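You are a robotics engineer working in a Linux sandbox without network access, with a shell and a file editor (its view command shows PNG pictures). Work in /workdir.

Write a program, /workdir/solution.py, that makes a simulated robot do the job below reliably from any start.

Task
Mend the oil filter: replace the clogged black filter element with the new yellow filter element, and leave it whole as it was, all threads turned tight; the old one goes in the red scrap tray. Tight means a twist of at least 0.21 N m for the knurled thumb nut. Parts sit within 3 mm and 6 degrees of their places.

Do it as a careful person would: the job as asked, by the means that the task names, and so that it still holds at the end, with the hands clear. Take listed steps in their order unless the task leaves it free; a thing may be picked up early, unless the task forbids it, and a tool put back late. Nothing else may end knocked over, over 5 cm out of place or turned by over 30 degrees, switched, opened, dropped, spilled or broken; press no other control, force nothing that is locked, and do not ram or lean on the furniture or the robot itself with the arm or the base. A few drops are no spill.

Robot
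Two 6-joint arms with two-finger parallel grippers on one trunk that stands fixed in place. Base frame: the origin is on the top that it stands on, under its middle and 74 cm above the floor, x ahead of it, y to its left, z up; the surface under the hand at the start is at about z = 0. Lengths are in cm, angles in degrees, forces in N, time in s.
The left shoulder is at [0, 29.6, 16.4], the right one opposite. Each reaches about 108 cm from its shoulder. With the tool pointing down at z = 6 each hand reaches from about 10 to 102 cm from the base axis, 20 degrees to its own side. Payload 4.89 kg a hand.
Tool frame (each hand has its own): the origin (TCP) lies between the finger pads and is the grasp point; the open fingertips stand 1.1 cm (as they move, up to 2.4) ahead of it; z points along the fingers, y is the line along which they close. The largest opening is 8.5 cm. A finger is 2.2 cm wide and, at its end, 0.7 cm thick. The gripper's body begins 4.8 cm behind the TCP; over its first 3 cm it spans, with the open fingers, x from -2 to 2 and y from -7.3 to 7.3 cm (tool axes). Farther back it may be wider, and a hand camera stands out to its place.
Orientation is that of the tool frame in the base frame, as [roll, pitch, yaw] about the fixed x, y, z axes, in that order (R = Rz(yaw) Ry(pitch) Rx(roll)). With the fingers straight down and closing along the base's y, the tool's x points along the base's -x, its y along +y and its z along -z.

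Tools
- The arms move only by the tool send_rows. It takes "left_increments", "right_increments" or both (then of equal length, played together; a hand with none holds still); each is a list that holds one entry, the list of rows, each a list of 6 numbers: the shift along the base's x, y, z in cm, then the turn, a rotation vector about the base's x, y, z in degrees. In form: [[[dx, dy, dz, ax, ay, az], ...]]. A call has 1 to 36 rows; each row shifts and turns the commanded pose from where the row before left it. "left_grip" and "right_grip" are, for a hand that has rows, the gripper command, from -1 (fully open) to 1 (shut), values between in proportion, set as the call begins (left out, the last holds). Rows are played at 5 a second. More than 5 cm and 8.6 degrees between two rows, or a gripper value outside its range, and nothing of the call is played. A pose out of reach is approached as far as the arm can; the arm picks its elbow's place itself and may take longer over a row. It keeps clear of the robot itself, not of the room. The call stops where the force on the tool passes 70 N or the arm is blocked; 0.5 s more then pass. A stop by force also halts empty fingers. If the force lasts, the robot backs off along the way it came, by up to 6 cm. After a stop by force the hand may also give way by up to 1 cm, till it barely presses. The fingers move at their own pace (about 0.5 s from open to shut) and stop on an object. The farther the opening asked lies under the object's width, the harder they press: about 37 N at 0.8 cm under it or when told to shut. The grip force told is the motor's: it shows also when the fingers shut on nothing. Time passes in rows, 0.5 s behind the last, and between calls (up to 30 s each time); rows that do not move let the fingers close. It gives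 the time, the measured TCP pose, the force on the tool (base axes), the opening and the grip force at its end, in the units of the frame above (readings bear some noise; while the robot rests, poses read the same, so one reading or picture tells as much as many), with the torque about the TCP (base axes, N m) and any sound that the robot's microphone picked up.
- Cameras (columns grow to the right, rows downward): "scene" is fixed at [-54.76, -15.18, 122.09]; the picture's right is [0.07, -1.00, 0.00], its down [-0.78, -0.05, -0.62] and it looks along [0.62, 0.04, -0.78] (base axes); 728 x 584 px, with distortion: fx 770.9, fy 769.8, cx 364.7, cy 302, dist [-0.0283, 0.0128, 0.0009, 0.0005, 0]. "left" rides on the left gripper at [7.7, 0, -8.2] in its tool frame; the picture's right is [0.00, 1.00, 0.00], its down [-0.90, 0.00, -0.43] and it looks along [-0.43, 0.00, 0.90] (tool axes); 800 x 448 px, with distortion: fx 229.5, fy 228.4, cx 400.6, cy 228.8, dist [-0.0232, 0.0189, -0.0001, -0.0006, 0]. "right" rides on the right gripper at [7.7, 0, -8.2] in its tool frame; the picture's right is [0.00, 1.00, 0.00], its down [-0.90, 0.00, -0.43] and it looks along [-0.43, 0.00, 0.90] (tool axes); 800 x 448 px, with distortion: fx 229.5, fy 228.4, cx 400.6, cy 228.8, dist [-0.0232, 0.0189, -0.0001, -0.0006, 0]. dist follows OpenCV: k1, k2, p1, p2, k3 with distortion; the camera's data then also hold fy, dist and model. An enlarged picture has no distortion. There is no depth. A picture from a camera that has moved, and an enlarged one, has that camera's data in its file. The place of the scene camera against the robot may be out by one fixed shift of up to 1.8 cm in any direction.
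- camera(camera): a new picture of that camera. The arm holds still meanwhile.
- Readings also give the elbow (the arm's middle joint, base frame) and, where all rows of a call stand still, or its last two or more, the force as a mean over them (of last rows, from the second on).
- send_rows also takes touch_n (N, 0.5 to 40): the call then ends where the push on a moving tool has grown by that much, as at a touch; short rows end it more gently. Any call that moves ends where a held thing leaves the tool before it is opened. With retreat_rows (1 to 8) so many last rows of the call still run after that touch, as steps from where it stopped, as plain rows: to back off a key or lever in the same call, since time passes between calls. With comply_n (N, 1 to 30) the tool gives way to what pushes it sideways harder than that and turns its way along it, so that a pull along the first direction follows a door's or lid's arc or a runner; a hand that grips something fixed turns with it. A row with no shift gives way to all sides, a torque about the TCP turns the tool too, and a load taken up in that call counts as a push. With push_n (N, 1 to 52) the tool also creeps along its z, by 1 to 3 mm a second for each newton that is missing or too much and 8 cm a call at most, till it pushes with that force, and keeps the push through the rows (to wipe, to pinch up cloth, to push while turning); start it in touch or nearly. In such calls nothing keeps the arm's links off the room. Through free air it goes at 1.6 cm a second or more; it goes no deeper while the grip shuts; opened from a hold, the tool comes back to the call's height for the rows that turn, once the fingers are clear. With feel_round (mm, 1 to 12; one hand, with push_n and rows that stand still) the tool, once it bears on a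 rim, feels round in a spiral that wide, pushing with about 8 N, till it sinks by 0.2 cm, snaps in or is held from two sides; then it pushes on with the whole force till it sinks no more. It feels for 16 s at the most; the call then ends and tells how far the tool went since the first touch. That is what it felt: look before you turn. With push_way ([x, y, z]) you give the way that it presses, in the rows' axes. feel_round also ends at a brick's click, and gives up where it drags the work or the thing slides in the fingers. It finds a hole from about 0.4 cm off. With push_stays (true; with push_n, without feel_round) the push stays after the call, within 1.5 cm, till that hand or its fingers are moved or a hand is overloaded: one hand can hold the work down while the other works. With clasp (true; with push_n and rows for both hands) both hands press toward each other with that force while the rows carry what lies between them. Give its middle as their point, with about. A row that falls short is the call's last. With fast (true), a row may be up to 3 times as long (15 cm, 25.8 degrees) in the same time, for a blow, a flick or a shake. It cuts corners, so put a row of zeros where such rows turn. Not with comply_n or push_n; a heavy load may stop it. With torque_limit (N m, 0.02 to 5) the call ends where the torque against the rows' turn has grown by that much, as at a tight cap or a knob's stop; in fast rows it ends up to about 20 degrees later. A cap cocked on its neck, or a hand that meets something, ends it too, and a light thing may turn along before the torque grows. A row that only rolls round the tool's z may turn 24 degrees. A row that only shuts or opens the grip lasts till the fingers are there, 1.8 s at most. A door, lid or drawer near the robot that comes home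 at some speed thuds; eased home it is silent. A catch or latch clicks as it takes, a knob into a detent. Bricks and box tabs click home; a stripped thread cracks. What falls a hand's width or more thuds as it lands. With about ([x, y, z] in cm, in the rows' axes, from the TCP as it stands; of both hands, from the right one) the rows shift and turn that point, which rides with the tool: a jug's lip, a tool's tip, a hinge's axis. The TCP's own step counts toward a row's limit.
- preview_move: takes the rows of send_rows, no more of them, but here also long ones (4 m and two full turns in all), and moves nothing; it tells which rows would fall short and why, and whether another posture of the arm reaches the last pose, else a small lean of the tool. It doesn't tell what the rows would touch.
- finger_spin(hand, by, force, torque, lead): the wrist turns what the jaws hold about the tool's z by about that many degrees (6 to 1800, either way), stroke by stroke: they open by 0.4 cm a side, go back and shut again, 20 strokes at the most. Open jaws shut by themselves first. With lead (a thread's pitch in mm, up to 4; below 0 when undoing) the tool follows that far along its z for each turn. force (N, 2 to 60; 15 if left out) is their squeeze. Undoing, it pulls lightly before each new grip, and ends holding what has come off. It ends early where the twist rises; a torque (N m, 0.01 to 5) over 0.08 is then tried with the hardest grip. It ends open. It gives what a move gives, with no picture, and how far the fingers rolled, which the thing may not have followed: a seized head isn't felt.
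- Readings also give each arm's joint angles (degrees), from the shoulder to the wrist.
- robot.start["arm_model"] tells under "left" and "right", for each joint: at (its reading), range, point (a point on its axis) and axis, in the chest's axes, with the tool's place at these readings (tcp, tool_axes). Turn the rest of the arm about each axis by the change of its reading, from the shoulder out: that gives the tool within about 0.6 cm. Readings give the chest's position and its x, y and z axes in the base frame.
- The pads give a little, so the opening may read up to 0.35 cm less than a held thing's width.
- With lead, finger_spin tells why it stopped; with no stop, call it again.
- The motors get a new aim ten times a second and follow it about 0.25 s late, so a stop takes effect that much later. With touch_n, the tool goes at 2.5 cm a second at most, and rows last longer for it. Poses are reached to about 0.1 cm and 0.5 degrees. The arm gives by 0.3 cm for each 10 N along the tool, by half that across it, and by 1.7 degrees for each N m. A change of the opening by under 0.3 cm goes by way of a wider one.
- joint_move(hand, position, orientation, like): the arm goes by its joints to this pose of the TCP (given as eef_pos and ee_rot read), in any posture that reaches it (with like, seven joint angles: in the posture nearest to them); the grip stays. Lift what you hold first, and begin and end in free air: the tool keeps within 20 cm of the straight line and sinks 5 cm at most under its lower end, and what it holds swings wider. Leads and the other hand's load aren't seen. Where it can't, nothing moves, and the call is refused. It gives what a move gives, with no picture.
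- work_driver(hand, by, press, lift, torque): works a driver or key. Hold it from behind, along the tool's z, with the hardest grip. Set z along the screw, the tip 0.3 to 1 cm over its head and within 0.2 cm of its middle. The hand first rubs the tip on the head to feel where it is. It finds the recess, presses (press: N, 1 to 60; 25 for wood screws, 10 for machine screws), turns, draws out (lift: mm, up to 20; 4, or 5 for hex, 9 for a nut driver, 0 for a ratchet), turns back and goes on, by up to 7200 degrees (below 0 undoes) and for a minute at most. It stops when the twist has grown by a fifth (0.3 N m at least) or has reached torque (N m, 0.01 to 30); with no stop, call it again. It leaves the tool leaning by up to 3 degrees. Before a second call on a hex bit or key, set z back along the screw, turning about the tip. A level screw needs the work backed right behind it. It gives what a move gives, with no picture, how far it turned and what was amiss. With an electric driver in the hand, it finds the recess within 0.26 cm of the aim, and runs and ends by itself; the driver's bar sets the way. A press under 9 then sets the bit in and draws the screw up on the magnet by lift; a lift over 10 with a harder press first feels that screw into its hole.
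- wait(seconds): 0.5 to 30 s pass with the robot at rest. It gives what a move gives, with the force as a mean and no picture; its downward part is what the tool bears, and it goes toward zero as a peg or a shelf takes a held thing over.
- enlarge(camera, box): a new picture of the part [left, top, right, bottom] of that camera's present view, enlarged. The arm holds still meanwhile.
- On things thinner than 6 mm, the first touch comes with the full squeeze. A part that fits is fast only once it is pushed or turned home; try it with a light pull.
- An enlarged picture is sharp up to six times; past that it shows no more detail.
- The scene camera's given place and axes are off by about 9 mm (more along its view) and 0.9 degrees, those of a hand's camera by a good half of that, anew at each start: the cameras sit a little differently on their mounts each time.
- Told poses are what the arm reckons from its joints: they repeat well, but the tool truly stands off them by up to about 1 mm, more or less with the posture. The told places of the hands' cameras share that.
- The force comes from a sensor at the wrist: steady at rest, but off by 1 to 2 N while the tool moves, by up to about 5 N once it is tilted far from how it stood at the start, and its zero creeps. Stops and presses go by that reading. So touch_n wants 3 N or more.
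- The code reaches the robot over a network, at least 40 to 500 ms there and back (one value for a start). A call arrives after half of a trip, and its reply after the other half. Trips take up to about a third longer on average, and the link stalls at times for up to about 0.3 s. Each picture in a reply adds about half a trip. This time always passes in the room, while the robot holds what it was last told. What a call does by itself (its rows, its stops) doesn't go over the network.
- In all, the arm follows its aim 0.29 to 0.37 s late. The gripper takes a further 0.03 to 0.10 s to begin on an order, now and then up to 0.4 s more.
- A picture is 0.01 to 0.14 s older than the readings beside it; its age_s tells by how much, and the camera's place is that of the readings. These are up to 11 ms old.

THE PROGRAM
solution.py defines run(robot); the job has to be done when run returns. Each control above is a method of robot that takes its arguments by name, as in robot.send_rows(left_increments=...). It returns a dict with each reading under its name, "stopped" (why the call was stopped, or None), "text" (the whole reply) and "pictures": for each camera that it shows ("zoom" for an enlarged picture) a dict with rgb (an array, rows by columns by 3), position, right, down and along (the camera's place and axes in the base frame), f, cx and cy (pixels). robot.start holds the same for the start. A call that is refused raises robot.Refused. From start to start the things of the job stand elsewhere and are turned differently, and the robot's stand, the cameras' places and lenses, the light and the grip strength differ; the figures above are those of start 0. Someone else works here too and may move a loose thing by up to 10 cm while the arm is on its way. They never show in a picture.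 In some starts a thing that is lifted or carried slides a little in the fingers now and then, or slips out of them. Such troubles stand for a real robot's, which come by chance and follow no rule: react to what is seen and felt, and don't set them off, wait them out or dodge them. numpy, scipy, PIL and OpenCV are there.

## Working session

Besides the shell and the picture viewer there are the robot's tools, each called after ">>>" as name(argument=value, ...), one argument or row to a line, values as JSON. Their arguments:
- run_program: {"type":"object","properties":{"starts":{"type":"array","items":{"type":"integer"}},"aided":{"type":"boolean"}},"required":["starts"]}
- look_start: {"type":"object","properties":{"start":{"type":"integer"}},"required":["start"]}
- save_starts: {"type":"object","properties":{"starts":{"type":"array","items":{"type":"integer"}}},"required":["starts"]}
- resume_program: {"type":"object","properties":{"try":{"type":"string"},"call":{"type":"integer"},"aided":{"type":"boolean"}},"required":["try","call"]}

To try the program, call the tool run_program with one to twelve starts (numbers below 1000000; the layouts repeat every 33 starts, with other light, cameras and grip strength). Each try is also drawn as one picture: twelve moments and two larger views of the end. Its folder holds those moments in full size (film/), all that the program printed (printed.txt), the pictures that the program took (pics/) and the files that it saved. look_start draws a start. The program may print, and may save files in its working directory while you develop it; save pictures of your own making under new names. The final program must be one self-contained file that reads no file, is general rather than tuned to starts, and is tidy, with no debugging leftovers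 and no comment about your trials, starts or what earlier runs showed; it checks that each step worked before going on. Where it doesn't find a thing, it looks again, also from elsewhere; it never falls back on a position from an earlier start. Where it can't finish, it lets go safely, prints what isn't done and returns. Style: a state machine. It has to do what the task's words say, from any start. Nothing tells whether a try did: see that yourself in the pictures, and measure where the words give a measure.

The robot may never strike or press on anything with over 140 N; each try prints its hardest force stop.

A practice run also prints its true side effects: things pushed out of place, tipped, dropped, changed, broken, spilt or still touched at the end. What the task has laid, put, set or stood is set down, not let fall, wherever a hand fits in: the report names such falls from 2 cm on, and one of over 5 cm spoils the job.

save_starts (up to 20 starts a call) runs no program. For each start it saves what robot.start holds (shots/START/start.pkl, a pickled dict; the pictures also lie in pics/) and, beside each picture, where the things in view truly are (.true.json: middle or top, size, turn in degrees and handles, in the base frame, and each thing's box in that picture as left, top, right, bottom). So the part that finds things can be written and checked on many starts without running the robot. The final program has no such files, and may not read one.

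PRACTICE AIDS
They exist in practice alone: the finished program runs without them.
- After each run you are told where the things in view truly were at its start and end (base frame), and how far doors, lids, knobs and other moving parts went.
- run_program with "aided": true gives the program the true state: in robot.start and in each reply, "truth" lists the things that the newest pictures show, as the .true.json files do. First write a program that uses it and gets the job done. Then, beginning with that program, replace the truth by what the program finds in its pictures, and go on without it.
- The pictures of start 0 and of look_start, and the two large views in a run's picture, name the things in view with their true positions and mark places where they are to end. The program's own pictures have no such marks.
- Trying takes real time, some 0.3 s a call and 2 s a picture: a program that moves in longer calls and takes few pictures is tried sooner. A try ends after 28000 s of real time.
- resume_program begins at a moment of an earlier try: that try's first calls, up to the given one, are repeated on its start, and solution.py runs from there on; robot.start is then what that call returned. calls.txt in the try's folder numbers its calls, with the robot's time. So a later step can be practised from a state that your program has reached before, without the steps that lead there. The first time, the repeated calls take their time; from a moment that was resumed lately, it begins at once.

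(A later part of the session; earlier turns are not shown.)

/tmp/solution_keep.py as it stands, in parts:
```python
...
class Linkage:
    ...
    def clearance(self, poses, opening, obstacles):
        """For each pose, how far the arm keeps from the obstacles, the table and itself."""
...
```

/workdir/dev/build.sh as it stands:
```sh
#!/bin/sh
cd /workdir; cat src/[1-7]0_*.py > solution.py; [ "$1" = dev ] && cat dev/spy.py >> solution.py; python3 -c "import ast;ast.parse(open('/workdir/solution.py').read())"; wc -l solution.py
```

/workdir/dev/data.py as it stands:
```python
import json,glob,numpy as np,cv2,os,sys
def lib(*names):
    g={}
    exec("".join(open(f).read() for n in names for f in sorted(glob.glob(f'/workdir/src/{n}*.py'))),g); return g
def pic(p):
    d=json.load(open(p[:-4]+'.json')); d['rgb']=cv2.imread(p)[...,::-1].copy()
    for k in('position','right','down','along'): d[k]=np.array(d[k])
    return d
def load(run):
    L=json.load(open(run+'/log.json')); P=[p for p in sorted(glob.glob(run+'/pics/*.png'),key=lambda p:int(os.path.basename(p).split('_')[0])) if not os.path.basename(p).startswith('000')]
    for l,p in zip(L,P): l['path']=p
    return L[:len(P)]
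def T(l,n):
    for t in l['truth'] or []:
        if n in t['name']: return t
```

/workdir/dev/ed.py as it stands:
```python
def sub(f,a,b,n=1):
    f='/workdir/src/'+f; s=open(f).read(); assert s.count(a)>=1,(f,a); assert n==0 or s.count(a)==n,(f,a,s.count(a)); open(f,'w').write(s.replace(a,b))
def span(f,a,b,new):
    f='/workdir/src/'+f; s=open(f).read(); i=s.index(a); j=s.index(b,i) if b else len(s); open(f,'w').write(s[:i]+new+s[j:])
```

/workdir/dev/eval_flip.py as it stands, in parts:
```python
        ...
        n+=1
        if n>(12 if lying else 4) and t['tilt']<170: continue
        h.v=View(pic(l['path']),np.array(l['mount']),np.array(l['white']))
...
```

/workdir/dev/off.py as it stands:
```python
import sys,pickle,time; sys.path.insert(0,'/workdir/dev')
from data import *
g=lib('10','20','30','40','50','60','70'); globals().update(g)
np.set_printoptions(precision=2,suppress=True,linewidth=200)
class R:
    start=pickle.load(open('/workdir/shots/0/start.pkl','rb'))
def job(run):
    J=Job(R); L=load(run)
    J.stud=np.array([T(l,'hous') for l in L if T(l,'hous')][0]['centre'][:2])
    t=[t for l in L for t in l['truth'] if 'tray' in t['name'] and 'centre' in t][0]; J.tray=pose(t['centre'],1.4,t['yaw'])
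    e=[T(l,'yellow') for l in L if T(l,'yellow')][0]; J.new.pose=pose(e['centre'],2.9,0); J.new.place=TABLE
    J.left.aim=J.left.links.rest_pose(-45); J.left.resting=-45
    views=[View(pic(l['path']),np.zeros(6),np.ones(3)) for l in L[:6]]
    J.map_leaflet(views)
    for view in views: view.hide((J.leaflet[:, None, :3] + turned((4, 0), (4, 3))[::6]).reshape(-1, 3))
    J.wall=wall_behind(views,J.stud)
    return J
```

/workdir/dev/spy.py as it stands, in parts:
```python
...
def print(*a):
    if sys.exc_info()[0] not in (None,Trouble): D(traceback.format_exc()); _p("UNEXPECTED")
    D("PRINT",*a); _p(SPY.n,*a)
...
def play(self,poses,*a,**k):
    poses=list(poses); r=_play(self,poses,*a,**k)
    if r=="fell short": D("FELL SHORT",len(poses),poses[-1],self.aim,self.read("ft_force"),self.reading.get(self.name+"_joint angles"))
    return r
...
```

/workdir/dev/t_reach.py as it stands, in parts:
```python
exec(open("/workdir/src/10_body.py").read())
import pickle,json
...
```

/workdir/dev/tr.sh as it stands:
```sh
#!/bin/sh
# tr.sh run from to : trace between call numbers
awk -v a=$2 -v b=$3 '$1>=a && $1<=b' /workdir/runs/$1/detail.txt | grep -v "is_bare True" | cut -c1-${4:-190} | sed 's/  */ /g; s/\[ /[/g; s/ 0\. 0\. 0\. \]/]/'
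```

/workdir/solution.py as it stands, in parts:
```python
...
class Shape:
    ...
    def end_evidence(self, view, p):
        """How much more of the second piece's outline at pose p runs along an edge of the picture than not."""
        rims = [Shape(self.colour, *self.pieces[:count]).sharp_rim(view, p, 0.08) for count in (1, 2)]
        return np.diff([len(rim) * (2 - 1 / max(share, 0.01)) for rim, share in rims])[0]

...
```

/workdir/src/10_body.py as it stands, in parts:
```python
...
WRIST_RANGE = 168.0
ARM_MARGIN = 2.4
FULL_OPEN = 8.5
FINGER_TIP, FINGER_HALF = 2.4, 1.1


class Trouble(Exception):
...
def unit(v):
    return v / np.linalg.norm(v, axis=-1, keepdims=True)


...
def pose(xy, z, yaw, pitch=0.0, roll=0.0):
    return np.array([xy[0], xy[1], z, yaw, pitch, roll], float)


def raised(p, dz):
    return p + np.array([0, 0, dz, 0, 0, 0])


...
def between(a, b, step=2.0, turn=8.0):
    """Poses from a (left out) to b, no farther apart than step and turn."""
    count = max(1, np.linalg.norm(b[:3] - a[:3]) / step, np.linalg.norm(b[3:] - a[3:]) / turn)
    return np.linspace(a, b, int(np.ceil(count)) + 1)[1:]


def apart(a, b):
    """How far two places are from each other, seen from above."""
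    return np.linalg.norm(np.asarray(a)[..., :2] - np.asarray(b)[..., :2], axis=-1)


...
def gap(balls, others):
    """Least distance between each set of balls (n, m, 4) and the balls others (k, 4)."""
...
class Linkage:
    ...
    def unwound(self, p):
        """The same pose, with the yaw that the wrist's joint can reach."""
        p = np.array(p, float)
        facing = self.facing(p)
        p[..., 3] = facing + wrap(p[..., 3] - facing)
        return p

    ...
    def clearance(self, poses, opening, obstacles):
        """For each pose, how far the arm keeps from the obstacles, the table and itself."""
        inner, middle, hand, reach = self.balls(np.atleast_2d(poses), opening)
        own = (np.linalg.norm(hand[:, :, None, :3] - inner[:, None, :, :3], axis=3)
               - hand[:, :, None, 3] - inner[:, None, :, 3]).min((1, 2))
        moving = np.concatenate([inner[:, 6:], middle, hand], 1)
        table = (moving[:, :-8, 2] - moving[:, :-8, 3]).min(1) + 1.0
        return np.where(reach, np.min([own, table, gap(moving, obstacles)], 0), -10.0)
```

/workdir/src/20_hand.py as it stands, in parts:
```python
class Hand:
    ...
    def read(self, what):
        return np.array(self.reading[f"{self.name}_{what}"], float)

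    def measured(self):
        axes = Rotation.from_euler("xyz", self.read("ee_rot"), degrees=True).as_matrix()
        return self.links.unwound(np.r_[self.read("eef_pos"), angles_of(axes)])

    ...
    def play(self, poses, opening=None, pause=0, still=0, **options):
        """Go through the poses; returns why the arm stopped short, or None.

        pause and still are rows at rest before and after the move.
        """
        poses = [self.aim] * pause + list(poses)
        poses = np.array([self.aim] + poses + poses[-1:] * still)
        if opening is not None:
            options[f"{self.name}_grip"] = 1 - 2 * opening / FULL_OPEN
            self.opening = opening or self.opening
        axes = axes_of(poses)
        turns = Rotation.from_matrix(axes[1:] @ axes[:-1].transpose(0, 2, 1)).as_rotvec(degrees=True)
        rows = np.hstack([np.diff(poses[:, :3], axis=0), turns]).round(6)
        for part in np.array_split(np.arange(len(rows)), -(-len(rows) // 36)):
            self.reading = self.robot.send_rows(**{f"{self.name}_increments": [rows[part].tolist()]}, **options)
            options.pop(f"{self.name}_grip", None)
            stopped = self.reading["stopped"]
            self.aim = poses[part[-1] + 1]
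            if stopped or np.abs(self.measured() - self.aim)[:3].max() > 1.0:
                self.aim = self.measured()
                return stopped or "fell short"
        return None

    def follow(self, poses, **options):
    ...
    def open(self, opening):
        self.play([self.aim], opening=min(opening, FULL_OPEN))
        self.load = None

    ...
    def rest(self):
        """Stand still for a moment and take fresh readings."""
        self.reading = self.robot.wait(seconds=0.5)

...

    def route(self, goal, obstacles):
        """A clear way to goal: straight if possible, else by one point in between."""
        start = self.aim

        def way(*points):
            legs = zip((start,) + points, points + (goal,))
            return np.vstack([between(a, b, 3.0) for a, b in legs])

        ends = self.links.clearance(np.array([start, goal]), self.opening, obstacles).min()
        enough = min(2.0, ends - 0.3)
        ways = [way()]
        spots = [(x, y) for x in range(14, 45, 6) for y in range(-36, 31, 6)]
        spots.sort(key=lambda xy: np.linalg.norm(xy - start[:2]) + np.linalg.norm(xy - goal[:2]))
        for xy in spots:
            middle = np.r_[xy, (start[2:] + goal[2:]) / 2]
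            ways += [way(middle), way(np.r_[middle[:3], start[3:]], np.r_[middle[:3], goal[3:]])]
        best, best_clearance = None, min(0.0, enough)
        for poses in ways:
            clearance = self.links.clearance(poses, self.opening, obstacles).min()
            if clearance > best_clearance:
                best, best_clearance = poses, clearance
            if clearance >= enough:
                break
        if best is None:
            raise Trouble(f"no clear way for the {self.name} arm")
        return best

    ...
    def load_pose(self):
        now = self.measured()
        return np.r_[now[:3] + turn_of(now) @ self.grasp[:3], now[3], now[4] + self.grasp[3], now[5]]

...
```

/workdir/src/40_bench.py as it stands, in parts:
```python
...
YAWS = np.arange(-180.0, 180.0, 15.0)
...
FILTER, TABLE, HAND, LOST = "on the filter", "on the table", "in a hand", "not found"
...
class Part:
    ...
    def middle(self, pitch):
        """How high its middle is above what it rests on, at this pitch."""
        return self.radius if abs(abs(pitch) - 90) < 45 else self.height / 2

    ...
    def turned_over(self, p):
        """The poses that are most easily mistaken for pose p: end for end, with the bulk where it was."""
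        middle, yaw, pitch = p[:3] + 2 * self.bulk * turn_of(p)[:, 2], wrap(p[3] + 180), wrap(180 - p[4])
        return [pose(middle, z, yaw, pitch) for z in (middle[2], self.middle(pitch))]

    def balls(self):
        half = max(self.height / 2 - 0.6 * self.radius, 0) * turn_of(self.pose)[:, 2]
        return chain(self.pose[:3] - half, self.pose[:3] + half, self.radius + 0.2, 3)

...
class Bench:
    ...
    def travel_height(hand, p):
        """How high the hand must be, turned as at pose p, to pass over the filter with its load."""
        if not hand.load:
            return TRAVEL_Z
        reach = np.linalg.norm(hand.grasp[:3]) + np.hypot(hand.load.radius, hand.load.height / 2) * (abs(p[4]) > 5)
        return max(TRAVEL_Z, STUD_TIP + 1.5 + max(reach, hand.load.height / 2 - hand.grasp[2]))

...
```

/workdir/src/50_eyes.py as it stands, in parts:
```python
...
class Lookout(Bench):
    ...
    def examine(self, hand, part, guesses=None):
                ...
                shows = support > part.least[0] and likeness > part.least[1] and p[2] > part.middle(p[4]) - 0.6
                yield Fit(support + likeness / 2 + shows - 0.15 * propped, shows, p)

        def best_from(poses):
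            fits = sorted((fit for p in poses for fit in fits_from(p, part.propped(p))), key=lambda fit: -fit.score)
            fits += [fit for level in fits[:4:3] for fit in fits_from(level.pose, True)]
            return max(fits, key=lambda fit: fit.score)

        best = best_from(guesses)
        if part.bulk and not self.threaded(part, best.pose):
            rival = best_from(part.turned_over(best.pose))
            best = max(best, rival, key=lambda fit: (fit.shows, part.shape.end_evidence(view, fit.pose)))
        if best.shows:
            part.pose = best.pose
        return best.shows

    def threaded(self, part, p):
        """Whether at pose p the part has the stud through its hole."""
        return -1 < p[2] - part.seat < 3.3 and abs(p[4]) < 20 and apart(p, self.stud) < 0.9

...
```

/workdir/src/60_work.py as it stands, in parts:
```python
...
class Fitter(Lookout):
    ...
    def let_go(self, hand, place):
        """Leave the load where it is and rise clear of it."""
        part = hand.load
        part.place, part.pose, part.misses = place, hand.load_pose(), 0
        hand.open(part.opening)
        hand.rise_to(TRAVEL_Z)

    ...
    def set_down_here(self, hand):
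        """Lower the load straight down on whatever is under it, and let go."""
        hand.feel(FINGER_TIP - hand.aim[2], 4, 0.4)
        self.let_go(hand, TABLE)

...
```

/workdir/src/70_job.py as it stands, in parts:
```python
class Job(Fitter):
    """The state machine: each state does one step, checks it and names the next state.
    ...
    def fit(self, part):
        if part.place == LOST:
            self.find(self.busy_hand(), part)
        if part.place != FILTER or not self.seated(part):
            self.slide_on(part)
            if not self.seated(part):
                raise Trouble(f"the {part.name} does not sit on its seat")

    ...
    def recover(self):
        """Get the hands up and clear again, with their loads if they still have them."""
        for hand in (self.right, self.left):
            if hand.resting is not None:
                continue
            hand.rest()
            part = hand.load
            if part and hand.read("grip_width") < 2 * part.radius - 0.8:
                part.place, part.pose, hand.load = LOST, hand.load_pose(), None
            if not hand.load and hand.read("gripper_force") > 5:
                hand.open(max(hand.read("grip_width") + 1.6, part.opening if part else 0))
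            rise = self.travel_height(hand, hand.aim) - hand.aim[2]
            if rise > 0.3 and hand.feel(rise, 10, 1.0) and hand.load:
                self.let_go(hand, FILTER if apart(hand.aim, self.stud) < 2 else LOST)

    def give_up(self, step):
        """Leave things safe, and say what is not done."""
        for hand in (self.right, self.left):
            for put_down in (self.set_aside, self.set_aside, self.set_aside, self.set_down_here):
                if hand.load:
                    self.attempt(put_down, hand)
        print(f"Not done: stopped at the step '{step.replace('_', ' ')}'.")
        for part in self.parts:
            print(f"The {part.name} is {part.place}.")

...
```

>>> run_program(
  starts=[226,233,234,235,236,237,238,239],
  aided=true,
)

```text
start 226: the program ran to its end; ended at 963 s after 535 calls; force stops 0; side effects: of nut was dropped, not set down; of can was dropped, not set down; of worn was dropped, not set down; picture: runs/030_start226/film.png
truly, at the start (base frame, cm): yellow filter element middle [16.4, -23.4, 2.9], turned 20.0 degrees; blue filter housing middle [16.0, -10.0, 8.1], turned -90.0 degrees; knurled thumb nut middle [16.0, -10.0, 12.8], turned -90.0 degrees; leaflet middle [41.2, 1.0, 13.3], turned -92.0 degrees
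truly, at the end (base frame, cm): yellow filter element middle [16.0, -10.0, 7.1], turned 25.0 degrees; blue filter housing middle [16.0, -10.0, 8.1], turned -81.0 degrees; knurled thumb nut middle [16.0, -10.0, 12.8], turned 136.0 degrees; clogged black filter element middle [7.4, 20.4, 3.3], turned -30.0 degrees; red scrap tray top [7.0, 21.2, 0.4], turned -52.0 degrees
drops [['old element', 'put_in_tray', 1], ['housing', 'slide_on'], ['thumb nut', 'remove_nut']]
177 Trouble: the thumb nut did not come up: stopped in row 5 (right hand): the held thing left the tool; the commanded pose is now the measured one.
199 Trouble: test drop.
243 Trouble: test drop.
268 Trouble: the old element has slipped out.
366 Trouble: test drop.
406 Trouble: the housing is not where it was.
528 The thumb nut is tightened with 0.33 N m.
535 Done: the new element is in, the nut is tight and the old element is in the tray.

start 233: the program ran to its end; ended at 848 s after 500 calls; force stops 0; side effects: none; picture: runs/030_start233/film.png
truly, at the start (base frame, cm): yellow filter element middle [6.6, -21.1, 2.9], turned 73.0 degrees; blue filter housing middle [11.0, 0.0, 8.1], turned -90.0 degrees; knurled thumb nut middle [11.0, 0.0, 12.8], turned -90.0 degrees; red scrap tray top [9.1, 17.5, 0.4], turned -70.0 degrees; leaflet middle [35.4, -13.0, 13.3], turned -87.0 degrees
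truly, at the end (base frame, cm): yellow filter element middle [11.0, 0.1, 7.1], turned -25.0 degrees; blue filter housing middle [10.9, 0.0, 8.1], turned 161.0 degrees; knurled thumb nut middle [11.0, 0.0, 12.8], turned -40.0 degrees; clogged black filter element middle [9.6, 16.4, 3.3], turned -97.0 degrees
drops [['thumb nut', 'remove_nut'], ['new element', 'slide_on', -2], ['thumb nut', 'screw_down', -2]]
180 Trouble: test drop.
204 Trouble: something is in the way of the thumb nut.
271 Trouble: test drop.
350 Trouble: test drop.
368 Trouble: the right arm stopped: stopped in row 6 (right hand): the held thing left the tool; the commanded pose is now the measured one.
493 The thumb nut is tightened with 0.38 N m.
500 Done: the new element is in, the nut is tight and the old element is in the tray.

start 234: the program ran to its end; ended at 488 s after 255 calls; force stops 0; side effects: none; picture: runs/030_start234/film.png
truly, at the start (base frame, cm): yellow filter element middle [8.2, -26.9, 2.9], turned -169.0 degrees; blue filter housing middle [16.0, -10.0, 8.1], turned -90.0 degrees; knurled thumb nut middle [16.0, -10.0, 12.8], turned -90.0 degrees; red scrap tray top [13.9, 18.2, 0.4], turned -111.0 degrees; leaflet middle [42.2, -0.8, 13.3], turned -107.0 degrees
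truly, at the end (base frame, cm): yellow filter element middle [12.2, 3.9, 2.9], turned -169.0 degrees; blue filter housing middle [16.0, -10.0, 8.1], turned -90.0 degrees; knurled thumb nut middle [27.2, -34.4, 1.6], turned -165.0 degrees; red scrap tray top [13.8, 18.4, 0.4], turned -111.0 degrees; leaflet middle [42.2, -0.8, 13.3], turned -107.0 degrees
drops [['thumb nut', 'remove_nut'], ['new element', 'slide_on', -2], ['thumb nut', 'screw_down', -2]]
78 Trouble: the new element is not where it was.
188 Trouble: test drop.
217 Trouble: the right arm stopped: fell short.
220 Trouble: the right arm stopped: fell short.
223 Trouble: the right arm stopped: fell short.
226 Trouble: the right arm stopped: fell short.
229 Trouble: the right arm stopped: fell short.
232 Trouble: the right arm stopped: fell short.
235 Trouble: the right arm stopped: fell short.
238 Trouble: the right arm stopped: fell short.
241 Trouble: the right arm stopped: fell short.
244 Trouble: the right arm stopped: fell short.
247 Trouble: the right arm stopped: fell short.
250 Trouble: the right arm stopped: fell short.
253 Trouble: the right arm stopped: fell short.
255 Not done: stopped at the step 'remove nut'.
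255 The thumb nut is on the table.
255 The housing is on the filter.
255 The old element is on the filter.
255 The new element is on the table.

start 235: the program ran to its end; ended at 831 s after 453 calls; force stops 0; side effects: none; picture: runs/030_start235/film.png
truly, at the start (base frame, cm): yellow filter element middle [3.3, -27.1, 2.9], turned 18.0 degrees; blue filter housing middle [6.0, -10.0, 8.1], turned -90.0 degrees; knurled thumb nut middle [6.0, -10.0, 12.8], turned -90.0 degrees; red scrap tray top [9.2, 18.9, 0.4], turned -69.0 degrees; leaflet middle [34.1, -9.1, 13.3], turned -85.0 degrees
truly, at the end (base frame, cm): yellow filter element middle [6.1, -10.0, 7.1], turned -58.0 degrees; blue filter housing middle [6.0, -10.0, 8.1], turned -85.0 degrees; knurled thumb nut middle [6.0, -10.0, 12.8], turned -107.0 degrees; clogged black filter element middle [9.1, 18.6, 3.3], turned -107.0 degrees; red scrap tray top [9.2, 18.9, 0.4], turned -69.0 degrees
drops [['old element', 'put_in_tray', 1], ['housing', 'slide_on'], ['thumb nut', 'remove_nut']]
180 Trouble: test drop.
243 Trouble: test drop.
317 Trouble: test drop.
446 The thumb nut is tightened with 0.33 N m.
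453 Done: the new element is in, the nut is tight and the old element is in the tray.

start 236: the program ran to its end; ended at 2429 s after 967 calls; force stops 0; side effects: of nut on the floor; picture: runs/030_start236/film.png
truly, at the start (base frame, cm): yellow filter element middle [13.0, -27.8, 2.9], turned 74.0 degrees; blue filter housing middle [11.0, -10.0, 8.1], turned -90.0 degrees; knurled thumb nut middle [11.0, -10.0, 12.8], turned -90.0 degrees; red scrap tray top [22.4, 8.4, 0.4], turned -112.0 degrees; leaflet middle [44.4, -9.0, 13.3], turned -89.0 degrees
truly, at the end (base frame, cm): yellow filter element middle [11.0, -10.0, 7.1], turned -105.0 degrees; blue filter housing middle [11.0, -10.0, 8.1], turned -92.0 degrees; knurled thumb nut middle [35.8, 105.2, -72.4], turned -106.0 degrees; clogged black filter element middle [23.6, 8.3, 3.3], turned -135.0 degrees; red scrap tray top [22.4, 8.4, 0.4], turned -112.0 degrees; leaflet middle [44.4, -9.0, 13.3], turned -89.0 degrees; red scrap tray middle [22.4, 8.4, 1.4], turned -112.0 degrees
drops [['thumb nut', 'remove_nut'], ['new element', 'slide_on', -2], ['thumb nut', 'screw_down', -2]]
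181 Trouble: test drop.
290 Trouble: test drop.
324 Trouble: the fingers met something on the way to the new element.
404 Trouble: the housing is not where it was.
452 Trouble: test drop.
495 Trouble: the thumb nut is nowhere to be seen.
534 Trouble: the thumb nut is nowhere to be seen.
573 Trouble: the thumb nut is nowhere to be seen.
613 Trouble: the thumb nut is nowhere to be seen.
652 Trouble: the thumb nut is nowhere to be seen.
691 Trouble: the thumb nut is nowhere to be seen.
731 Trouble: the thumb nut is nowhere to be seen.
771 Trouble: the thumb nut is nowhere to be seen.
811 Trouble: the thumb nut is nowhere to be seen.
849 Trouble: the right arm stopped: fell short.
888 Trouble: the thumb nut is nowhere to be seen.
927 Trouble: the thumb nut is nowhere to be seen.
966 Trouble: the thumb nut is nowhere to be seen.
967 Not done: stopped at the step 'fit nut'.
967 The thumb nut is not found.
967 The housing is on the filter.
967 The old element is on the table.
967 The new element is on the filter.

start 237: the program ran to its end; ended at 764 s after 446 calls; force stops 0; side effects: of can was dropped, not set down; of nut was dropped, not set down; of worn was dropped, not set down; picture: runs/030_start237/film.png
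truly, at the start (base frame, cm): yellow filter element middle [41.6, -9.0, 2.9], turned -91.0 degrees; blue filter housing middle [26.0, -10.0, 8.1], turned -90.0 degrees; knurled thumb nut middle [26.0, -10.0, 12.8], turned -90.0 degrees; red scrap tray top [32.6, 15.4, 0.4], turned -59.0 degrees; leaflet middle [57.0, -12.7, 13.3], turned -88.0 degrees; red scrap tray middle [32.6, 15.4, 1.4], turned -59.0 degrees
truly, at the end (base frame, cm): yellow filter element middle [26.1, -10.0, 7.1], turned -91.0 degrees; blue filter housing middle [26.0, -10.0, 8.1], turned -73.0 degrees; knurled thumb nut middle [26.0, -10.0, 12.8], turned -164.0 degrees; clogged black filter element middle [32.8, 16.2, 3.3], turned 85.0 degrees; red scrap tray top [32.6, 15.4, 0.4], turned -59.0 degrees
drops [['old element', 'put_in_tray', 2], ['thumb nut', 'screw_down'], ['housing', 'remove_housing', -2]]
170 Trouble: test drop.
188 Trouble: test drop.
209 Trouble: the fingers met something on the way to the old element.
335 Trouble: test drop.
439 The thumb nut is tightened with 0.33 N m.
446 Done: the new element is in, the nut is tight and the old element is in the tray.

start 238: the program ran to its end; ended at 854 s after 506 calls; force stops 0; side effects: of can was dropped, not set down; of worn was dropped, not set down; of nut was dropped, not set down; picture: runs/030_start238/film.png
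truly, at the start (base frame, cm): yellow filter element middle [28.1, -15.5, 2.9], turned 151.0 degrees; blue filter housing middle [16.0, -10.0, 8.1], turned -90.0 degrees; knurled thumb nut middle [16.0, -10.0, 12.8], turned -90.0 degrees; leaflet middle [45.4, -20.6, 13.3], turned -83.0 degrees
truly, at the end (base frame, cm): yellow filter element middle [16.1, -10.0, 7.1], turned 151.0 degrees; blue filter housing middle [16.0, -10.0, 8.1], turned -86.0 degrees; knurled thumb nut middle [16.0, -10.0, 12.8], turned -123.0 degrees; clogged black filter element middle [8.5, 18.0, 3.3], turned -34.0 degrees; red scrap tray top [7.6, 18.8, 0.4], turned -53.0 degrees
drops [['old element', 'put_in_tray', 2], ['thumb nut', 'screw_down'], ['housing', 'remove_housing', -2]]
167 Trouble: test drop.
207 Trouble: test drop.
342 Trouble: the thumb nut does not lie as it seemed from afar.
348 Trouble: the thumb nut does not lie as it seemed from afar.
386 Trouble: test drop.
499 The thumb nut is tightened with 0.37 N m.
506 Done: the new element is in, the nut is tight and the old element is in the tray.

start 239: the program ran to its end; ended at 2227 s after 853 calls; force stops 0; side effects: of can on the floor; picture: runs/030_start239/film.png
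truly, at the start (base frame, cm): yellow filter element middle [25.9, -18.3, 2.9], turned 22.0 degrees; blue filter housing middle [31.0, -5.0, 8.1], turned -90.0 degrees; knurled thumb nut middle [31.0, -5.0, 12.8], turned -90.0 degrees; red scrap tray top [28.8, 14.6, 0.4], turned -89.0 degrees; leaflet middle [57.1, -18.3, 13.3], turned -90.0 degrees; red scrap tray middle [28.8, 14.6, 1.4], turned -89.0 degrees
truly, at the end (base frame, cm): yellow filter element middle [31.0, -5.0, 7.1], turned 20.0 degrees; blue filter housing middle [-18.6, -90.4, -71.1], turned -58.0 degrees; knurled thumb nut middle [36.0, -22.0, 0.9], turned -135.0 degrees; clogged black filter element middle [28.4, 15.0, 3.3], turned 111.0 degrees; red scrap tray top [28.8, 14.6, 0.4], turned -89.0 degrees; leaflet middle [57.1, -18.3, 13.3], turned -90.0 degrees; red scrap tray middle [28.8, 14.6, 1.4], turned -89.0 degrees
drops [['old element', 'put_in_tray', 1], ['housing', 'slide_on'], ['thumb nut', 'remove_nut']]
153 Trouble: test drop.
270 Trouble: test drop.
356 Trouble: test drop.
398 Trouble: the housing is nowhere to be seen.
438 Trouble: the housing is nowhere to be seen.
477 Trouble: the housing is nowhere to be seen.
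516 Trouble: the housing is nowhere to be seen.
542 Trouble: the right arm stopped: fell short.
581 Trouble: the housing is nowhere to be seen.
620 Trouble: the housing is nowhere to be seen.
659 Trouble: the housing is nowhere to be seen.
696 Trouble: the right arm stopped: fell short.
735 Trouble: the housing is nowhere to be seen.
774 Trouble: the housing is nowhere to be seen.
813 Trouble: the housing is nowhere to be seen.
852 Trouble: the housing is nowhere to be seen.
853 Not done: stopped at the step 'fit housing'.
853 The thumb nut is on the table.
853 The housing is not found.
853 The old element is on the table.
853 The new element is on the filter.
```

```bash
cd /workdir
for s in 226 237 238 235 233; do echo "== $s"; grep -h "TEST DROP\|heard\| lower \|let_go" runs/030_start$s/detail.txt | sed 's/  */ /g' | cut -c1-120 | sed 's/sup 0 lik 0//' ; done
```

```text
== 226
 97 164.3 lower left -0.0 [0.1 0.6 0.9]  
197 363.0 TEST DROP ['thumb nut', 'remove_nut'] [ 14.94 -6.21 19.8 -13.43 0.03 0. ]
198 364.4 ! heard: thud [14.74, -5.21, 19.77] [-0.2, 0.0, 0.0] 4.29
226 410.2 lower right -0.02 [0. 0.2 0.9]  
241 437.5 TEST DROP ['old element', 'put_in_tray', 1] [15.51 -8.36 19.8 22.89 -0.02 0. ]
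267 483.4 ! heard: thud [42.33, -32.63, 19.82] [-1.3, -0.5, 0.2] 3.23
298 542.9 lower right -0.1 [1.4 0.7 0.4]  
321 577.2 lower right -0.04 [-0.5 0.2 0.2]  
349 616.8 lower right -0.03 [-0.5 0.7 -0.2]  
364 641.5 TEST DROP ['housing', 'slide_on'] [ 28.6 -31.61 19.8 150. 0.01 0. ]
365 643.6 ! heard: thud [24.31, -24.48, 19.73] [-0.5, 0.2, -0.2] 6.96
396 697.7 lower left -0.01 [0.3 0.9 0.9]  
436 766.7 lower right -0.01 [0.1 0.2 0.2]  
462 813.1 lower right -0.22 [-0.6 -0.6 0.4]  
== 237
154 273.7 lower right -0.01 [-0.4 0.2 0.7]  
168 299.4 TEST DROP ['housing', 'remove_housing', -2] [ 13.14 -12.91 19.8 -109.29 -0.14 0. ]
169 300.7 ! heard: thud [7.97, -14.07, 19.79] [-0.2, 0.2, 0.0] 6.97
186 330.2 TEST DROP ['old element', 'put_in_tray', 2] [ 27.52 -4.22 19.8 -101.67 -0.04 0. ]
187 331.6 ! heard: thud [29.74, 4.5, 19.75] [-1.3, -0.6, -0.8] 5.49
241 431.0 lower right -0.05 [-3.2 -3.5 2.7]  
264 465.1 lower right 0.0 [ 0.5 -0.6 1.1]  
293 505.3 lower right -0.01 [-0.5 -0.4 1.6]  
318 542.3 lower right 0.01 [-0.5 -0.4 0.9]  
333 567.0 TEST DROP ['thumb nut', 'screw_down'] [ 30.02 -20.64 19.8 15. 0. 0. ]
334 568.4 ! heard: thud [26.94, -12.55, 19.75] [-0.6, -2.0, 0.5] 4.37
365 614.4 lower right -0.14 [-0.9 -1. 0.7]  
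== 238
153 266.2 lower right 0.0 [-0.1 0.9 -0.1]  
165 289.6 TEST DROP ['housing', 'remove_housing', -2] [ 23.21 -21.44 19.8 -105. -0.21 0. ]
166 290.7 ! heard: thud [26.1, -25.97, 19.81] [-0.6, 1.3, -0.2] 6.95
193 335.0 lower right -0.11 [-0.4 -1.5 -0.3]  
205 358.3 TEST DROP ['old element', 'put_in_tray', 2] [14.47 -4.49 19.8 66. -0.02 0. ]
206 359.6 ! heard: thud [12.16, 3.84, 19.75] [-0.3, -0.3, -0.7] 5.6
239 413.7 lower right -0.14 [ 1. -0.7 1.1]  
262 451.5 lower right 0.17 [ 1.3 -0.1 0.9]  
285 483.0 lower right -0.1 [0.4 0.7 0.5]  
309 516.8 lower right -0.01 [ 0.5 0.3 -0.1]  
332 552.7 lower right 0.02 [0.7 0.6 0.4]  
369 623.9 lower right -0.05 [0.5 0. 1. ]  
384 646.7 TEST DROP ['thumb nut', 'screw_down'] [ 20.03 0.64 19.8 165. 0. 0. ]
385 648.1 ! heard: thud [16.96, -7.4, 19.79] [0.6, 0.4, -0.1] 4.33
418 692.9 lower right 0.08 [-0.5 1.5 -1.3]  
== 235
 99 175.6 lower left 0.03 [-0.4 0.1 0.4]  
178 350.3 TEST DROP ['thumb nut', 'remove_nut'] [ 13.35 -13.66 19.8 -23.34 -0.06 0. ]
179 351.8 ! heard: thud [16.04, -15.1, 19.86] [-0.4, -0.1, 0.0] 4.35
207 401.4 lower right -0.0 [-0.3 -0.2 1.4]  
229 441.3 lower right -0.02 [0.5 0.1 1.2]  
241 467.5 TEST DROP ['old element', 'put_in_tray', 1] [ 6.28 -7.16 19.8 150. 0.01 0. ]
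242 468.9 ! heard: thud [7.24, 1.39, 19.74] [-0.2, -0.7, 0.0] 5.61
270 509.2 lower right -0.01 [0.5 0. 1. ]  
299 552.4 lower right 0.03 [-0.1 0.1 1.1]  
315 580.9 TEST DROP ['housing', 'slide_on'] [ 14.69 8.29 19.8 150. 0.09 0. ]
316 582.4 ! heard: thud [10.97, 0.42, 19.69] [0.2, 0.9, 0.6] 6.97
344 630.3 lower right -0.01 [0.8 0.2 1. ]  
370 669.0 lower right -0.14 [-0.6 0.7 0.7]  
== 233
 97 152.5 lower left -0.05 [0.4 1. 1. ]  
178 314.5 TEST DROP ['thumb nut', 'remove_nut'] [ 15.96 -5.51 19.8 -46.22 0.06 0. ]
179 315.9 ! heard: thud [18.93, -8.8, 19.8] [0.0, -0.2, -0.3] 4.37
228 402.7 lower right -0.07 [0. 0.1 0.3]  
252 438.7 lower right -0.07 [ 0.6 -0.1 0.1]  
269 463.0 TEST DROP ['new element', 'slide_on', -2] [ 11.8 -5.09 19.8 -30. 0. 0. ]
270 464.1 ! heard: thud [10.93, 0.03, 19.81] [0.6, -0.6, 0.1] 5.48
302 513.7 lower right -0.04 [ 0.2 -1. 0.3]  
330 554.2 lower right 0.53 [-0.5 -1.2 0. ]  
333 561.1 lower right -0.13 [ 0.6 -0.1 0.2]  
348 586.4 TEST DROP ['thumb nut', 'screw_down', -2] [ 13.67 4.76 19.8 165. 0. 0. ]
349 588.1 ! heard: thud [11.01, -0.01, 19.75] [0.3, 0.1, -0.5] 4.4
395 662.3 lower right -0.07 [ 0.7 -0.4 0.1]  
423 702.3 lower right -0.2 [ 0.4 -0.9 0.1]  
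```

```bash
cd /workdir && dev/tr.sh 030_start234 186 224 220 | head -40; grep -h "FELL SHORT" runs/030_start23[69]/detail.txt | sed 's/  */ /g' | cut -c1-220; ls runs/030_start237; sed -n 165,172p runs/030_start237/calls.txt
```

```text
186 378.3 TEST DROP ['thumb nut', 'remove_nut'] [18.63 -5.36 19.8 -102.27 0.07 0. ]
187 379.9 ! heard: thud [22.66, 1.66, 19.67] [0.5, -1.2, 0.0] 4.32
188 381.3 PRINT Trouble: test drop.
188 381.3 recover
190 384.2 remove_nut
190 384.2 find right thumb nut
192 384.2 examine right thumb nut True [15.06 7.76 0.85 2.35 180. 0. ] sup 1.0 lik 0.89 ERR [0.06 -0.04 -0.05] 180 [2.1s]
194 390.4 examine right thumb nut True [15.02 7.76 0.85 2.35 180. 0. ] sup 0.98 lik 0.97 ERR [0.02 -0.04 -0.05] 180 
195 392.9 bring_in_reach thumb nut
195 392.9 pick_up right thumb nut [[15.26 8.64 2.72 75. 45. 0. ]]
196 398.9 hover right thumb nut [15.26 8.64 2.72 75. 45. 0. ] clr 0.0 -45 
199 406.4 examine right thumb nut True [15.1 7.86 0.85 2.35 180. 0. ] sup 1.0 lik 0.72 ERR [0.1 0.06 -0.05] 180 
202 411.3 examine right thumb nut True [15.11 7.85 0.85 2.35 180. 0. ] sup 1.0 lik 0.73 ERR [0.11 0.05 -0.05] 180 
207 418.8 measure_grasp right True [0.75 -0.08 -2.12 134.9 ] [15.12 7.79 17.74] sup 0.98 lik 0.31 ERR [0.02 0.09 -0.16] 180 
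207 418.8 set_aside right
207 418.8 free_spot right (array([28., -34.]), array([[28.44, -35.98, 2.57, 105. , -44.9 , 0. ]])) [3.0s]
208 427.4 hover right [28.44 -35.98 2.57 105. -44.9 0. ] clr 2.1 -45 
209 427.4 measure_grasp right True [0.59 -0.05 -2.16 134.89] [28.01 -34.16 18.65] sup 0.97 lik 0.92 ERR [0.01 0.14 -0.05] 90 
214 437.6 ! stopped in row 6 (right hand): touch [28.47, -35.94, 2.67] [1.9, -0.4, 1.5] 3.19
215 437.6 measure_grasp right True [0.61 -0.08 -2.12 134.89] [28.05 -34.06 1.59] sup 0.98 lik 0.93 ERR [0.05 0.14 -0.01] 90 
215 437.6 lower right -0.01 [1.9 -0.4 1.5] sup 0 lik 0 
217 441.5 ! right hand out of reach, approached as far as the arm can: row 5 (row 5: the arm would meet the robot's body; short by 2.9 cm and 0.0 degrees) [28.45, -35.91, 13.84] [1.3, 0.6, 0.5] 5.59
217 441.5 FELL SHORT 6 [28.47 -35.94 19.8 105.8 -44.8 -0.6 ] [28.45 -35.91 13.84 105.7 -44.8 -0.6 ] [1.3 0.6 0.5] [-48.9, -23.6, 0.0, 140.3, 75.1, 71.9, -161.4]
217 441.5 PRINT Trouble: the right arm stopped: fell short.
217 441.5 recover
219 443.9 ! right hand out of reach, approached as far as the arm can: row 1 (row 1: the arm would meet the robot's body; short by 1.0 cm and 0.0 degrees) [28.45, -35.92, 13.84] [1.1, 1.0, 0.6] 5.59
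219 443.9 FELL SHORT 6 [28.45 -35.91 19.8 105.7 -44.8 -0.6 ] [28.45 -35.92 13.84 105.7 -44.8 -0.6 ] [1.1 1. 0.6] [-48.9, -23.5, 0.0, 140.3, 75.1, 71.9, -161.4]
219 443.9 remove_nut
219 443.9 bring_in_reach thumb nut
219 443.9 pick_up right thumb nut [[27.75 -33.01 2.72 105.8 45. 0. ]]
220 445.1 ! right hand out of reach, approached as far as the arm can: row 1 (row 1: the arm would meet the robot's body; short by 3.0 cm and 0.0 degrees) [28.45, -35.92, 13.84] [1.2, 0.5, 0.6] 5.59
220 445.1 FELL SHORT 2 [28.45 -35.92 19.8 105.7 -44.8 -0.6 ] [28.45 -35.92 13.84 105.7 -44.8 -0.6 ] [1.2 0.5 0.6] [-48.9, -23.5, 0.0, 140.3, 75.1, 71.9, -161.4]
220 445.1 PRINT Trouble: the right arm stopped: fell short.
220 445.1 recover
222 447.6 ! right hand out of reach, approached as far as the arm can: row 1 (row 1: the arm would meet the robot's body; short by 1.0 cm and 0.0 degrees) [28.45, -35.92, 13.84] [1.1, 0.6, 0.5] 5.59
222 447.6 FELL SHORT 6 [28.45 -35.92 19.8 105.7 -44.8 -0.6 ] [28.45 -35.92 13.84 105.7 -44.8 -0.6 ] [1.1 0.6 0.5] [-49.0, -23.5, 0.0, 140.3, 75.1, 71.9, -161.4]
222 447.6 remove_nut
222 447.6 bring_in_reach thumb nut
222 447.6 pick_up right thumb nut [[27.75 -33.01 2.72 105.8 45. 0. ]]
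223 448.8 ! right hand out of reach, approached as far as the arm can: row 1 (row 1: the arm would meet the robot's body; short by 3.0 cm and 0.0 degrees) [28.45, -35.92, 13.84] [1.4, 0.3, 0.3] 5.59
324 634.0 FELL SHORT 11 [ 24.13 -23.11 9.19 120.13 -45. 0. ] [ 24.15 -23.19 14.76 120.1 -45. -0.1 ] [-0.9 -1.5 -1.8] [-21.2, -28.7, 0.0, 142.2, 75.6, 63.7, -150.5]
849 2079.0 FELL SHORT 8 [34. -4. 40. 90. 0. 0.] [33.59 -2.97 39.56 89.1 0.2 -0. ] [-0.1 -0.6 0. ] [38.5, -3.9, 0.0, 86.6, 82.5, 90.2, -50.6]
542 1222.7 FELL SHORT 7 [ 24. 8. 40. 180. 0. 0.] [ 23.92 9.03 39.79 179.5 0. 0.2 ] [-0.5 0.3 1. ] [56.4, 4.9, 0.0, 77.4, 82.2, 90.1, -123.1]
696 1724.3 FELL SHORT 8 [34. -4. 40. 90. 0. 0.] [33.87 -2.99 39.85 89.6 0.2 -0.1 ] [-0.4 0. 1.4] [38.3, -3.8, 0.0, 86.0, 82.2, 90.2, -51.2]
calls.txt
detail.txt
film
film.png
log.json
pics
printed.txt
solution.py
165 292.1 s send_rows
166 297.2 s send_rows
167 297.3 s enlarge
168 299.4 s send_rows
169 300.7 s send_rows
170 302.1 s send_rows
171 303.2 s wait
172 304.6 s send_rows
```

```bash
cd /workdir && python3 - <<'E'
exec(open('/workdir/dev/off.py').read())
J=Job(R); K=J.right.links
for p,op in (([28.45,-35.91,13.84,105.7,-44.8,-0.6],5.6),([28.45,-35.91,16,105.7,-44.8,-0.6],3.2),([24.15,-23.19,14.76,120.1,-45,0],6.8)):
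    p=np.array(p); inner,mid,hand,reach=K.balls(p[None],op)
    d=np.linalg.norm(hand[0,:,None,:3]-inner[0,None,:,:3],axis=2)-hand[0,:,None,3]-inner[0,None,:,3]
    i,j=np.unravel_index(d.argmin(),d.shape); print(p,'own',d.min().round(2),i,j,hand[0,i],inner[0,j],len(hand[0]))
    print('   by z',[(z,round(float(K.clearance(np.r_[p[:2],z,p[3:]],op,np.zeros((0,4)))[0]),1)) for z in range(3,23,2)])
E
dev/tr.sh 030_start238 334 356 170 | grep -v touch; echo; dev/tr.sh 030_start233 194 207 170; echo; dev/tr.sh 030_start237 200 212 170;  echo; dev/tr.sh 030_start236 316 328 170
```

```text
[ 28.45 -35.91  13.84 105.7  -44.8   -0.6 ] own 1.7 34 11 [ 25.24 -35.91  12.97   1.2 ] [ 17.16 -32.28  16.4    6.6 ] 38
   by z [(3, 2.5), (5, 4.5), (7, 4.5), (9, 3.5), (11, 2.9), (13, 2.0), (15, 1.3), (17, 1.1), (19, 1.2), (21, 1.8)]
[ 28.45 -35.91  16.   105.7  -44.8   -0.6 ] own 2.1 34 11 [ 26.4  -35.59  15.13   1.2 ] [ 17.16 -32.28  16.4    6.6 ] 38
   by z [(3, 2.5), (5, 4.5), (7, 4.9), (9, 4.1), (11, 3.5), (13, 2.9), (15, 2.3), (17, 2.0), (19, 2.2), (21, 2.7)]
[ 24.15 -23.19  14.76 120.1  -45.     0.  ] own 1.7 27 11 [ 21.1  -27.9   17.31   1.5 ] [ 11.35 -28.2   16.4    6.6 ] 38
   by z [(3, 2.5), (5, 4.3), (7, 3.5), (9, 2.7), (11, 2.1), (13, 1.7), (15, 1.7), (17, 2.1), (19, 2.3), (21, 2.8)]
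335 555.6 examine right housing True [15.78 -9.96 7.83] sup 0.89 lik 0.93 ERR [-0.22 0.04 -0.27] 0 
335 555.6 fit_nut
335 555.6 screw_down
335 555.6 bring_in_reach thumb nut
335 555.6 pick_up right thumb nut .
336 558.4 hover right thumb nut [22. 5.92 2.5 150. 0. 0. ] clr 3.3 -60 
339 565.6 examine right thumb nut True [21.97 5.94 0.85 -105. 0. 0. ] sup 0.98 lik 0.98 ERR [-0.13 0.04 -0.05] 0 
342 569.6 examine right thumb nut True [22.01 5.91 1.41 75. -180.95 0. ] sup 0.97 lik 0.98 ERR [-0.09 0.01 0.51] 0 
342 569.6 PRINT Trouble: the thumb nut does not lie as it seemed from afar.
342 569.6 recover
344 578.9 fit_nut
344 578.9 screw_down
344 578.9 bring_in_reach thumb nut
344 578.9 pick_up right thumb nut [[21.36 6.56 2.72 135. 45. 0. ]]
345 581.2 hover right thumb nut [21.36 6.56 2.72 135. 45. 0. ] clr 4.1 -60 
348 587.9 examine right thumb nut True [21.97 6.05 0.77 -105. 5. 0. ] sup 1.0 lik 0.97 ERR [-0.13 0.15 -0.13] 0 
348 587.9 PRINT Trouble: the thumb nut does not lie as it seemed from afar.
348 587.9 recover
350 595.5 fit_nut
350 595.5 screw_down
350 595.5 bring_in_reach thumb nut
350 595.5 pick_up right thumb nut [[21.97 6.05 2.42 165. 0. 0. ]]
351 598.1 hover right thumb nut [21.97 6.05 2.42 165. 0. 0. ] clr 4.5 -60 
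354 605.0 examine right thumb nut True [22. 5.91 0.92 -105. -0.61 0. ] sup 0.99 lik 0.98 ERR [-0.1 0.01 0.02] 0 

195 340.6 examine right thumb nut True [18.12 -7.33 1.6 0.28 90. 0. ] sup 0.98 lik 0.96 ERR [-0.08 0.07 0. ] 90 
199 346.1 measure_grasp right True [-0.16 0.02 -1.18 86.63] [18.13 -7.29 18.67] sup 0.99 lik 0.92 ERR [0.03 0.01 -0.03] 90 
199 346.1 set_aside right
199 346.1 free_spot right (array([24., 26.]), '.') 
200 350.4 hover right [23.95 26.23 2.77 105. 3.37 0. ] clr 3.1 -45 
201 350.4 measure_grasp right True [-0.01 0.1 -1.4 83.63] [23.87 26.21 18.4 ] sup 0.97 lik 0.87 ERR [-0.13 0.11 -0.1 ] 90 
204 355.2 ! stopped in row 6 (right hand): the held thing left the tool [24.05, 26.32, 6.21] [0.2, -0.8, -0.1] 0.0
204 355.2 PRINT Trouble: something is in the way of the thumb nut.
204 355.2 recover
207 363.8 remove_nut
207 363.8 find right thumb nut

201 355.6 examine right old element True [31. 2.99 2.2 50.11 90. 0. ] sup 1.0 lik 0.86 ERR [0.1 0.19 0. ] 90 
202 357.2 bring_in_reach old element
202 357.2 pick_up right old element [[31.71 3.83 2.72 50.11 45. 0. ]]
203 360.1 hover right old element [31.71 3.83 2.72 50.11 45. 0. ] clr -0.0 -45 
206 366.3 examine right old element True [31. 2.95 2.2 49.58 90. 0. ] sup 0.98 lik 0.81 ERR [0.1 0.15 0. ] 90 
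209 371.9 ! stopped in row 7 (right hand): touch [31.68, 3.77, 4.09] [-2.3, -1.6, -0.1] 6.04
209 371.9 PRINT Trouble: the fingers met something on the way to the old element.
209 371.9 recover
211 380.0 scrap_old_element
211 380.0 find right old element

317 622.4 ! stopped in row 6 (right hand): touch [24.24, -22.09, 2.98] [0.4, 0.4, 2.1] 4.35
318 622.4 measure_grasp right True [0.49 0.08 -0.65 -107.7 ] [24.04 -21.9 2.22] sup 0.87 lik 0.86 ERR [-0.06 -0.1 0.02] 90 
318 622.4 lower right 0.02 [0.4 0.4 2.1] sup 0 lik 0 
321 626.5 examine right new element True [23.57 -22.15 2.2 120.13 -90. 0. ] sup 0.97 lik 0.98 ERR [-0.03 -0.05 0. ] 90 
321 626.5 pick_up right new element [[24.13 -23.11 2.72 120.13 -45. 0. ]]
322 629.8 hover right new element [24.13 -23.11 2.72 120.13 -45. 0. ] clr 2.2 -90 
324 634.0 ! right hand out of reach, approached as far as the arm can: row 6 (row 6: the arm would meet the robot's body; short by 0.7 cm and 0.0 degrees) [24.15
324 634.0 FELL SHORT 11 [24.13 -23.11 9.19 120.13 -45. 0. ] [24.15 -23.19 14.76 120.1 -45. -0.1 ] [-0.9 -1.5 -1.8] [-21.2, -28.7, 0.0, 142.2, 75.6, 63
324 634.0 PRINT Trouble: the fingers met something on the way to the new element.
324 634.0 recover
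326 638.4 fit_new_element
326 638.4 find right new element
328 638.4 examine right new element True [23.57 -22.26 2.2 120.1 90. 0. ] sup 0.99 lik 0.99 ERR [-0.03 -0.16 0. ] 90 
```

```bash
cd /workdir && python3 - <<'E'
exec(open('dev/ed.py').read())
sub('10_body.py','ARM_MARGIN = 2.4\n','ARM_MARGIN, OWN_MARGIN = 2.4, 2.3\n')
sub('10_body.py','np.min([own, table, gap(moving, obstacles)], 0)','np.min([3 * (own - OWN_MARGIN), table, gap(moving, obstacles)], 0)')
sub('20_hand.py','''            if stopped or np.abs(self.measured() - self.aim)[:3].max() > 1.0:
                self.aim = self.measured()
                return stopped or "fell short"
        return None
''','''            if not stopped and self.is_behind():
                self.rest()
            if stopped or self.is_behind():
                self.aim = self.measured()
                return stopped or FELL_SHORT
        return None

    def is_behind(self):
        return np.abs(self.measured() - self.aim)[:3].max() > 1.0
''')
sub('10_body.py','''FINGER_TIP, FINGER_HALF = 2.4, 1.1
''','''FINGER_TIP, FINGER_HALF = 2.4, 1.1
FELL_SHORT = "it fell short"
''')
sub('20_hand.py','''    def route(self''','''    def work_free(self, z):
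        """Rise gently to z, edging outward where the arm's own shoulder is in the way; returns what stopped it."""
        for _ in range(3):
            stopped = self.play(between(self.aim, raised(self.aim, z - self.aim[2]), 1.0), touch_n=10)
            if stopped != FELL_SHORT:
                return stopped
            outward = np.r_[2.5 * unit(self.aim[:2] - self.links.base[:2]), 0, 0, 0, 0]
            self.play(between(self.aim, self.aim + outward, 1.0), touch_n=5)
        return None

    def route(self''')
span('70_job.py','            part = hand.load\n            if part and','    def give_up','''            part, width = hand.load, hand.read("grip_width")
            if part and width < 2 * part.radius - 0.8:
                if width > 0.5:
                    self.set_down_here(hand)
                part.place, part.pose, hand.load = LOST, hand.load_pose(), None
            if not hand.load and hand.read("gripper_force") > 5:
                hand.open(max(width + 1.6, part.opening if part else 0))
            height = self.travel_height(hand, hand.aim)
            if height > hand.aim[2] + 0.3 and hand.work_free(height) and hand.load:
                self.let_go(hand, FILTER if apart(hand.aim, self.stud) < 2 else LOST)

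''')
sub('50_eyes.py','''        best = best_from(guesses)
        if part.bulk and not self.threaded(part, best.pose):
            rival = best_from(part.turned_over(best.pose))
            best = max(best, rival, key=lambda fit: (fit.shows, part.shape.end_evidence(view, fit.pose)))
''','''        def right_way_round(fit):
            rests_on_table = abs(fit.pose[2] - part.middle(fit.pose[4])) < 0.25
            return fit.shows, part.shape.end_evidence(view, fit.pose) + 15 * rests_on_table

        best = best_from(guesses)
        if part.bulk and not self.threaded(part, best.pose):
            best = max(best, best_from(part.turned_over(best.pose)), key=right_way_round)
''')
s=open('dev/spy.py').read().replace('r=="fell short"','r==FELL_SHORT'); open('dev/spy.py','w').write(s)
E
python3 - <<'E'
exec(open('/workdir/dev/off.py').read())
J=Job(R); K=J.right.links
for r in (21,23,25,27):
  for ang in (60,90):
    xy=K.base[:2]+r*np.array([np.cos(np.radians(ang)),np.sin(np.radians(ang))])
    G=K.unwound(np.array([pose(xy,4.8,y) for y in YAWS])); W=np.array([K.clearance(G+(0,0,dz,0,0,0),6.8,np.zeros((0,4))) for dz in (0,5.3,10.7,16)]).min(0)
    print(r,ang,W.max().round(1))
E
(python3 dev/eval_flip.py lying 028 030 > /tmp/a.txt 2>&1; python3 dev/eval_flip.py lyingnut 028 029 030 > /tmp/c.txt 2>&1;  python3 dev/eval_flip.py up 028 030 > /tmp/b.txt 2>&1 ) & sed -i 's/n>(12 if lying else 4)/n>(12 if lying else 8)/' dev/eval_flip.py; python3 dev/eval_flip.py upnut 028 029 030 > /tmp/d.txt 2>&1; wait; for f in a b c d; do echo "== $f"; sed 's/  */ /g' /tmp/$f.txt | cut -c1-150; done
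```

```text
21 60 -10.0
21 90 -10.0
23 60 -10.0
23 90 -10.0
25 60 -10.0
25 90 -10.0
27 60 7.9
27 90 7.9
== a
.
 028_start216 239_zoom.png True [ 4.24 -18.39 2.9 -9.84 90. 0. ] err [-0.16 0.31 0. ] tilt 90 sup 0.87 6.5s
......................................
== b
.....................................................................
== c
................
== d
.................................................................................................................
```

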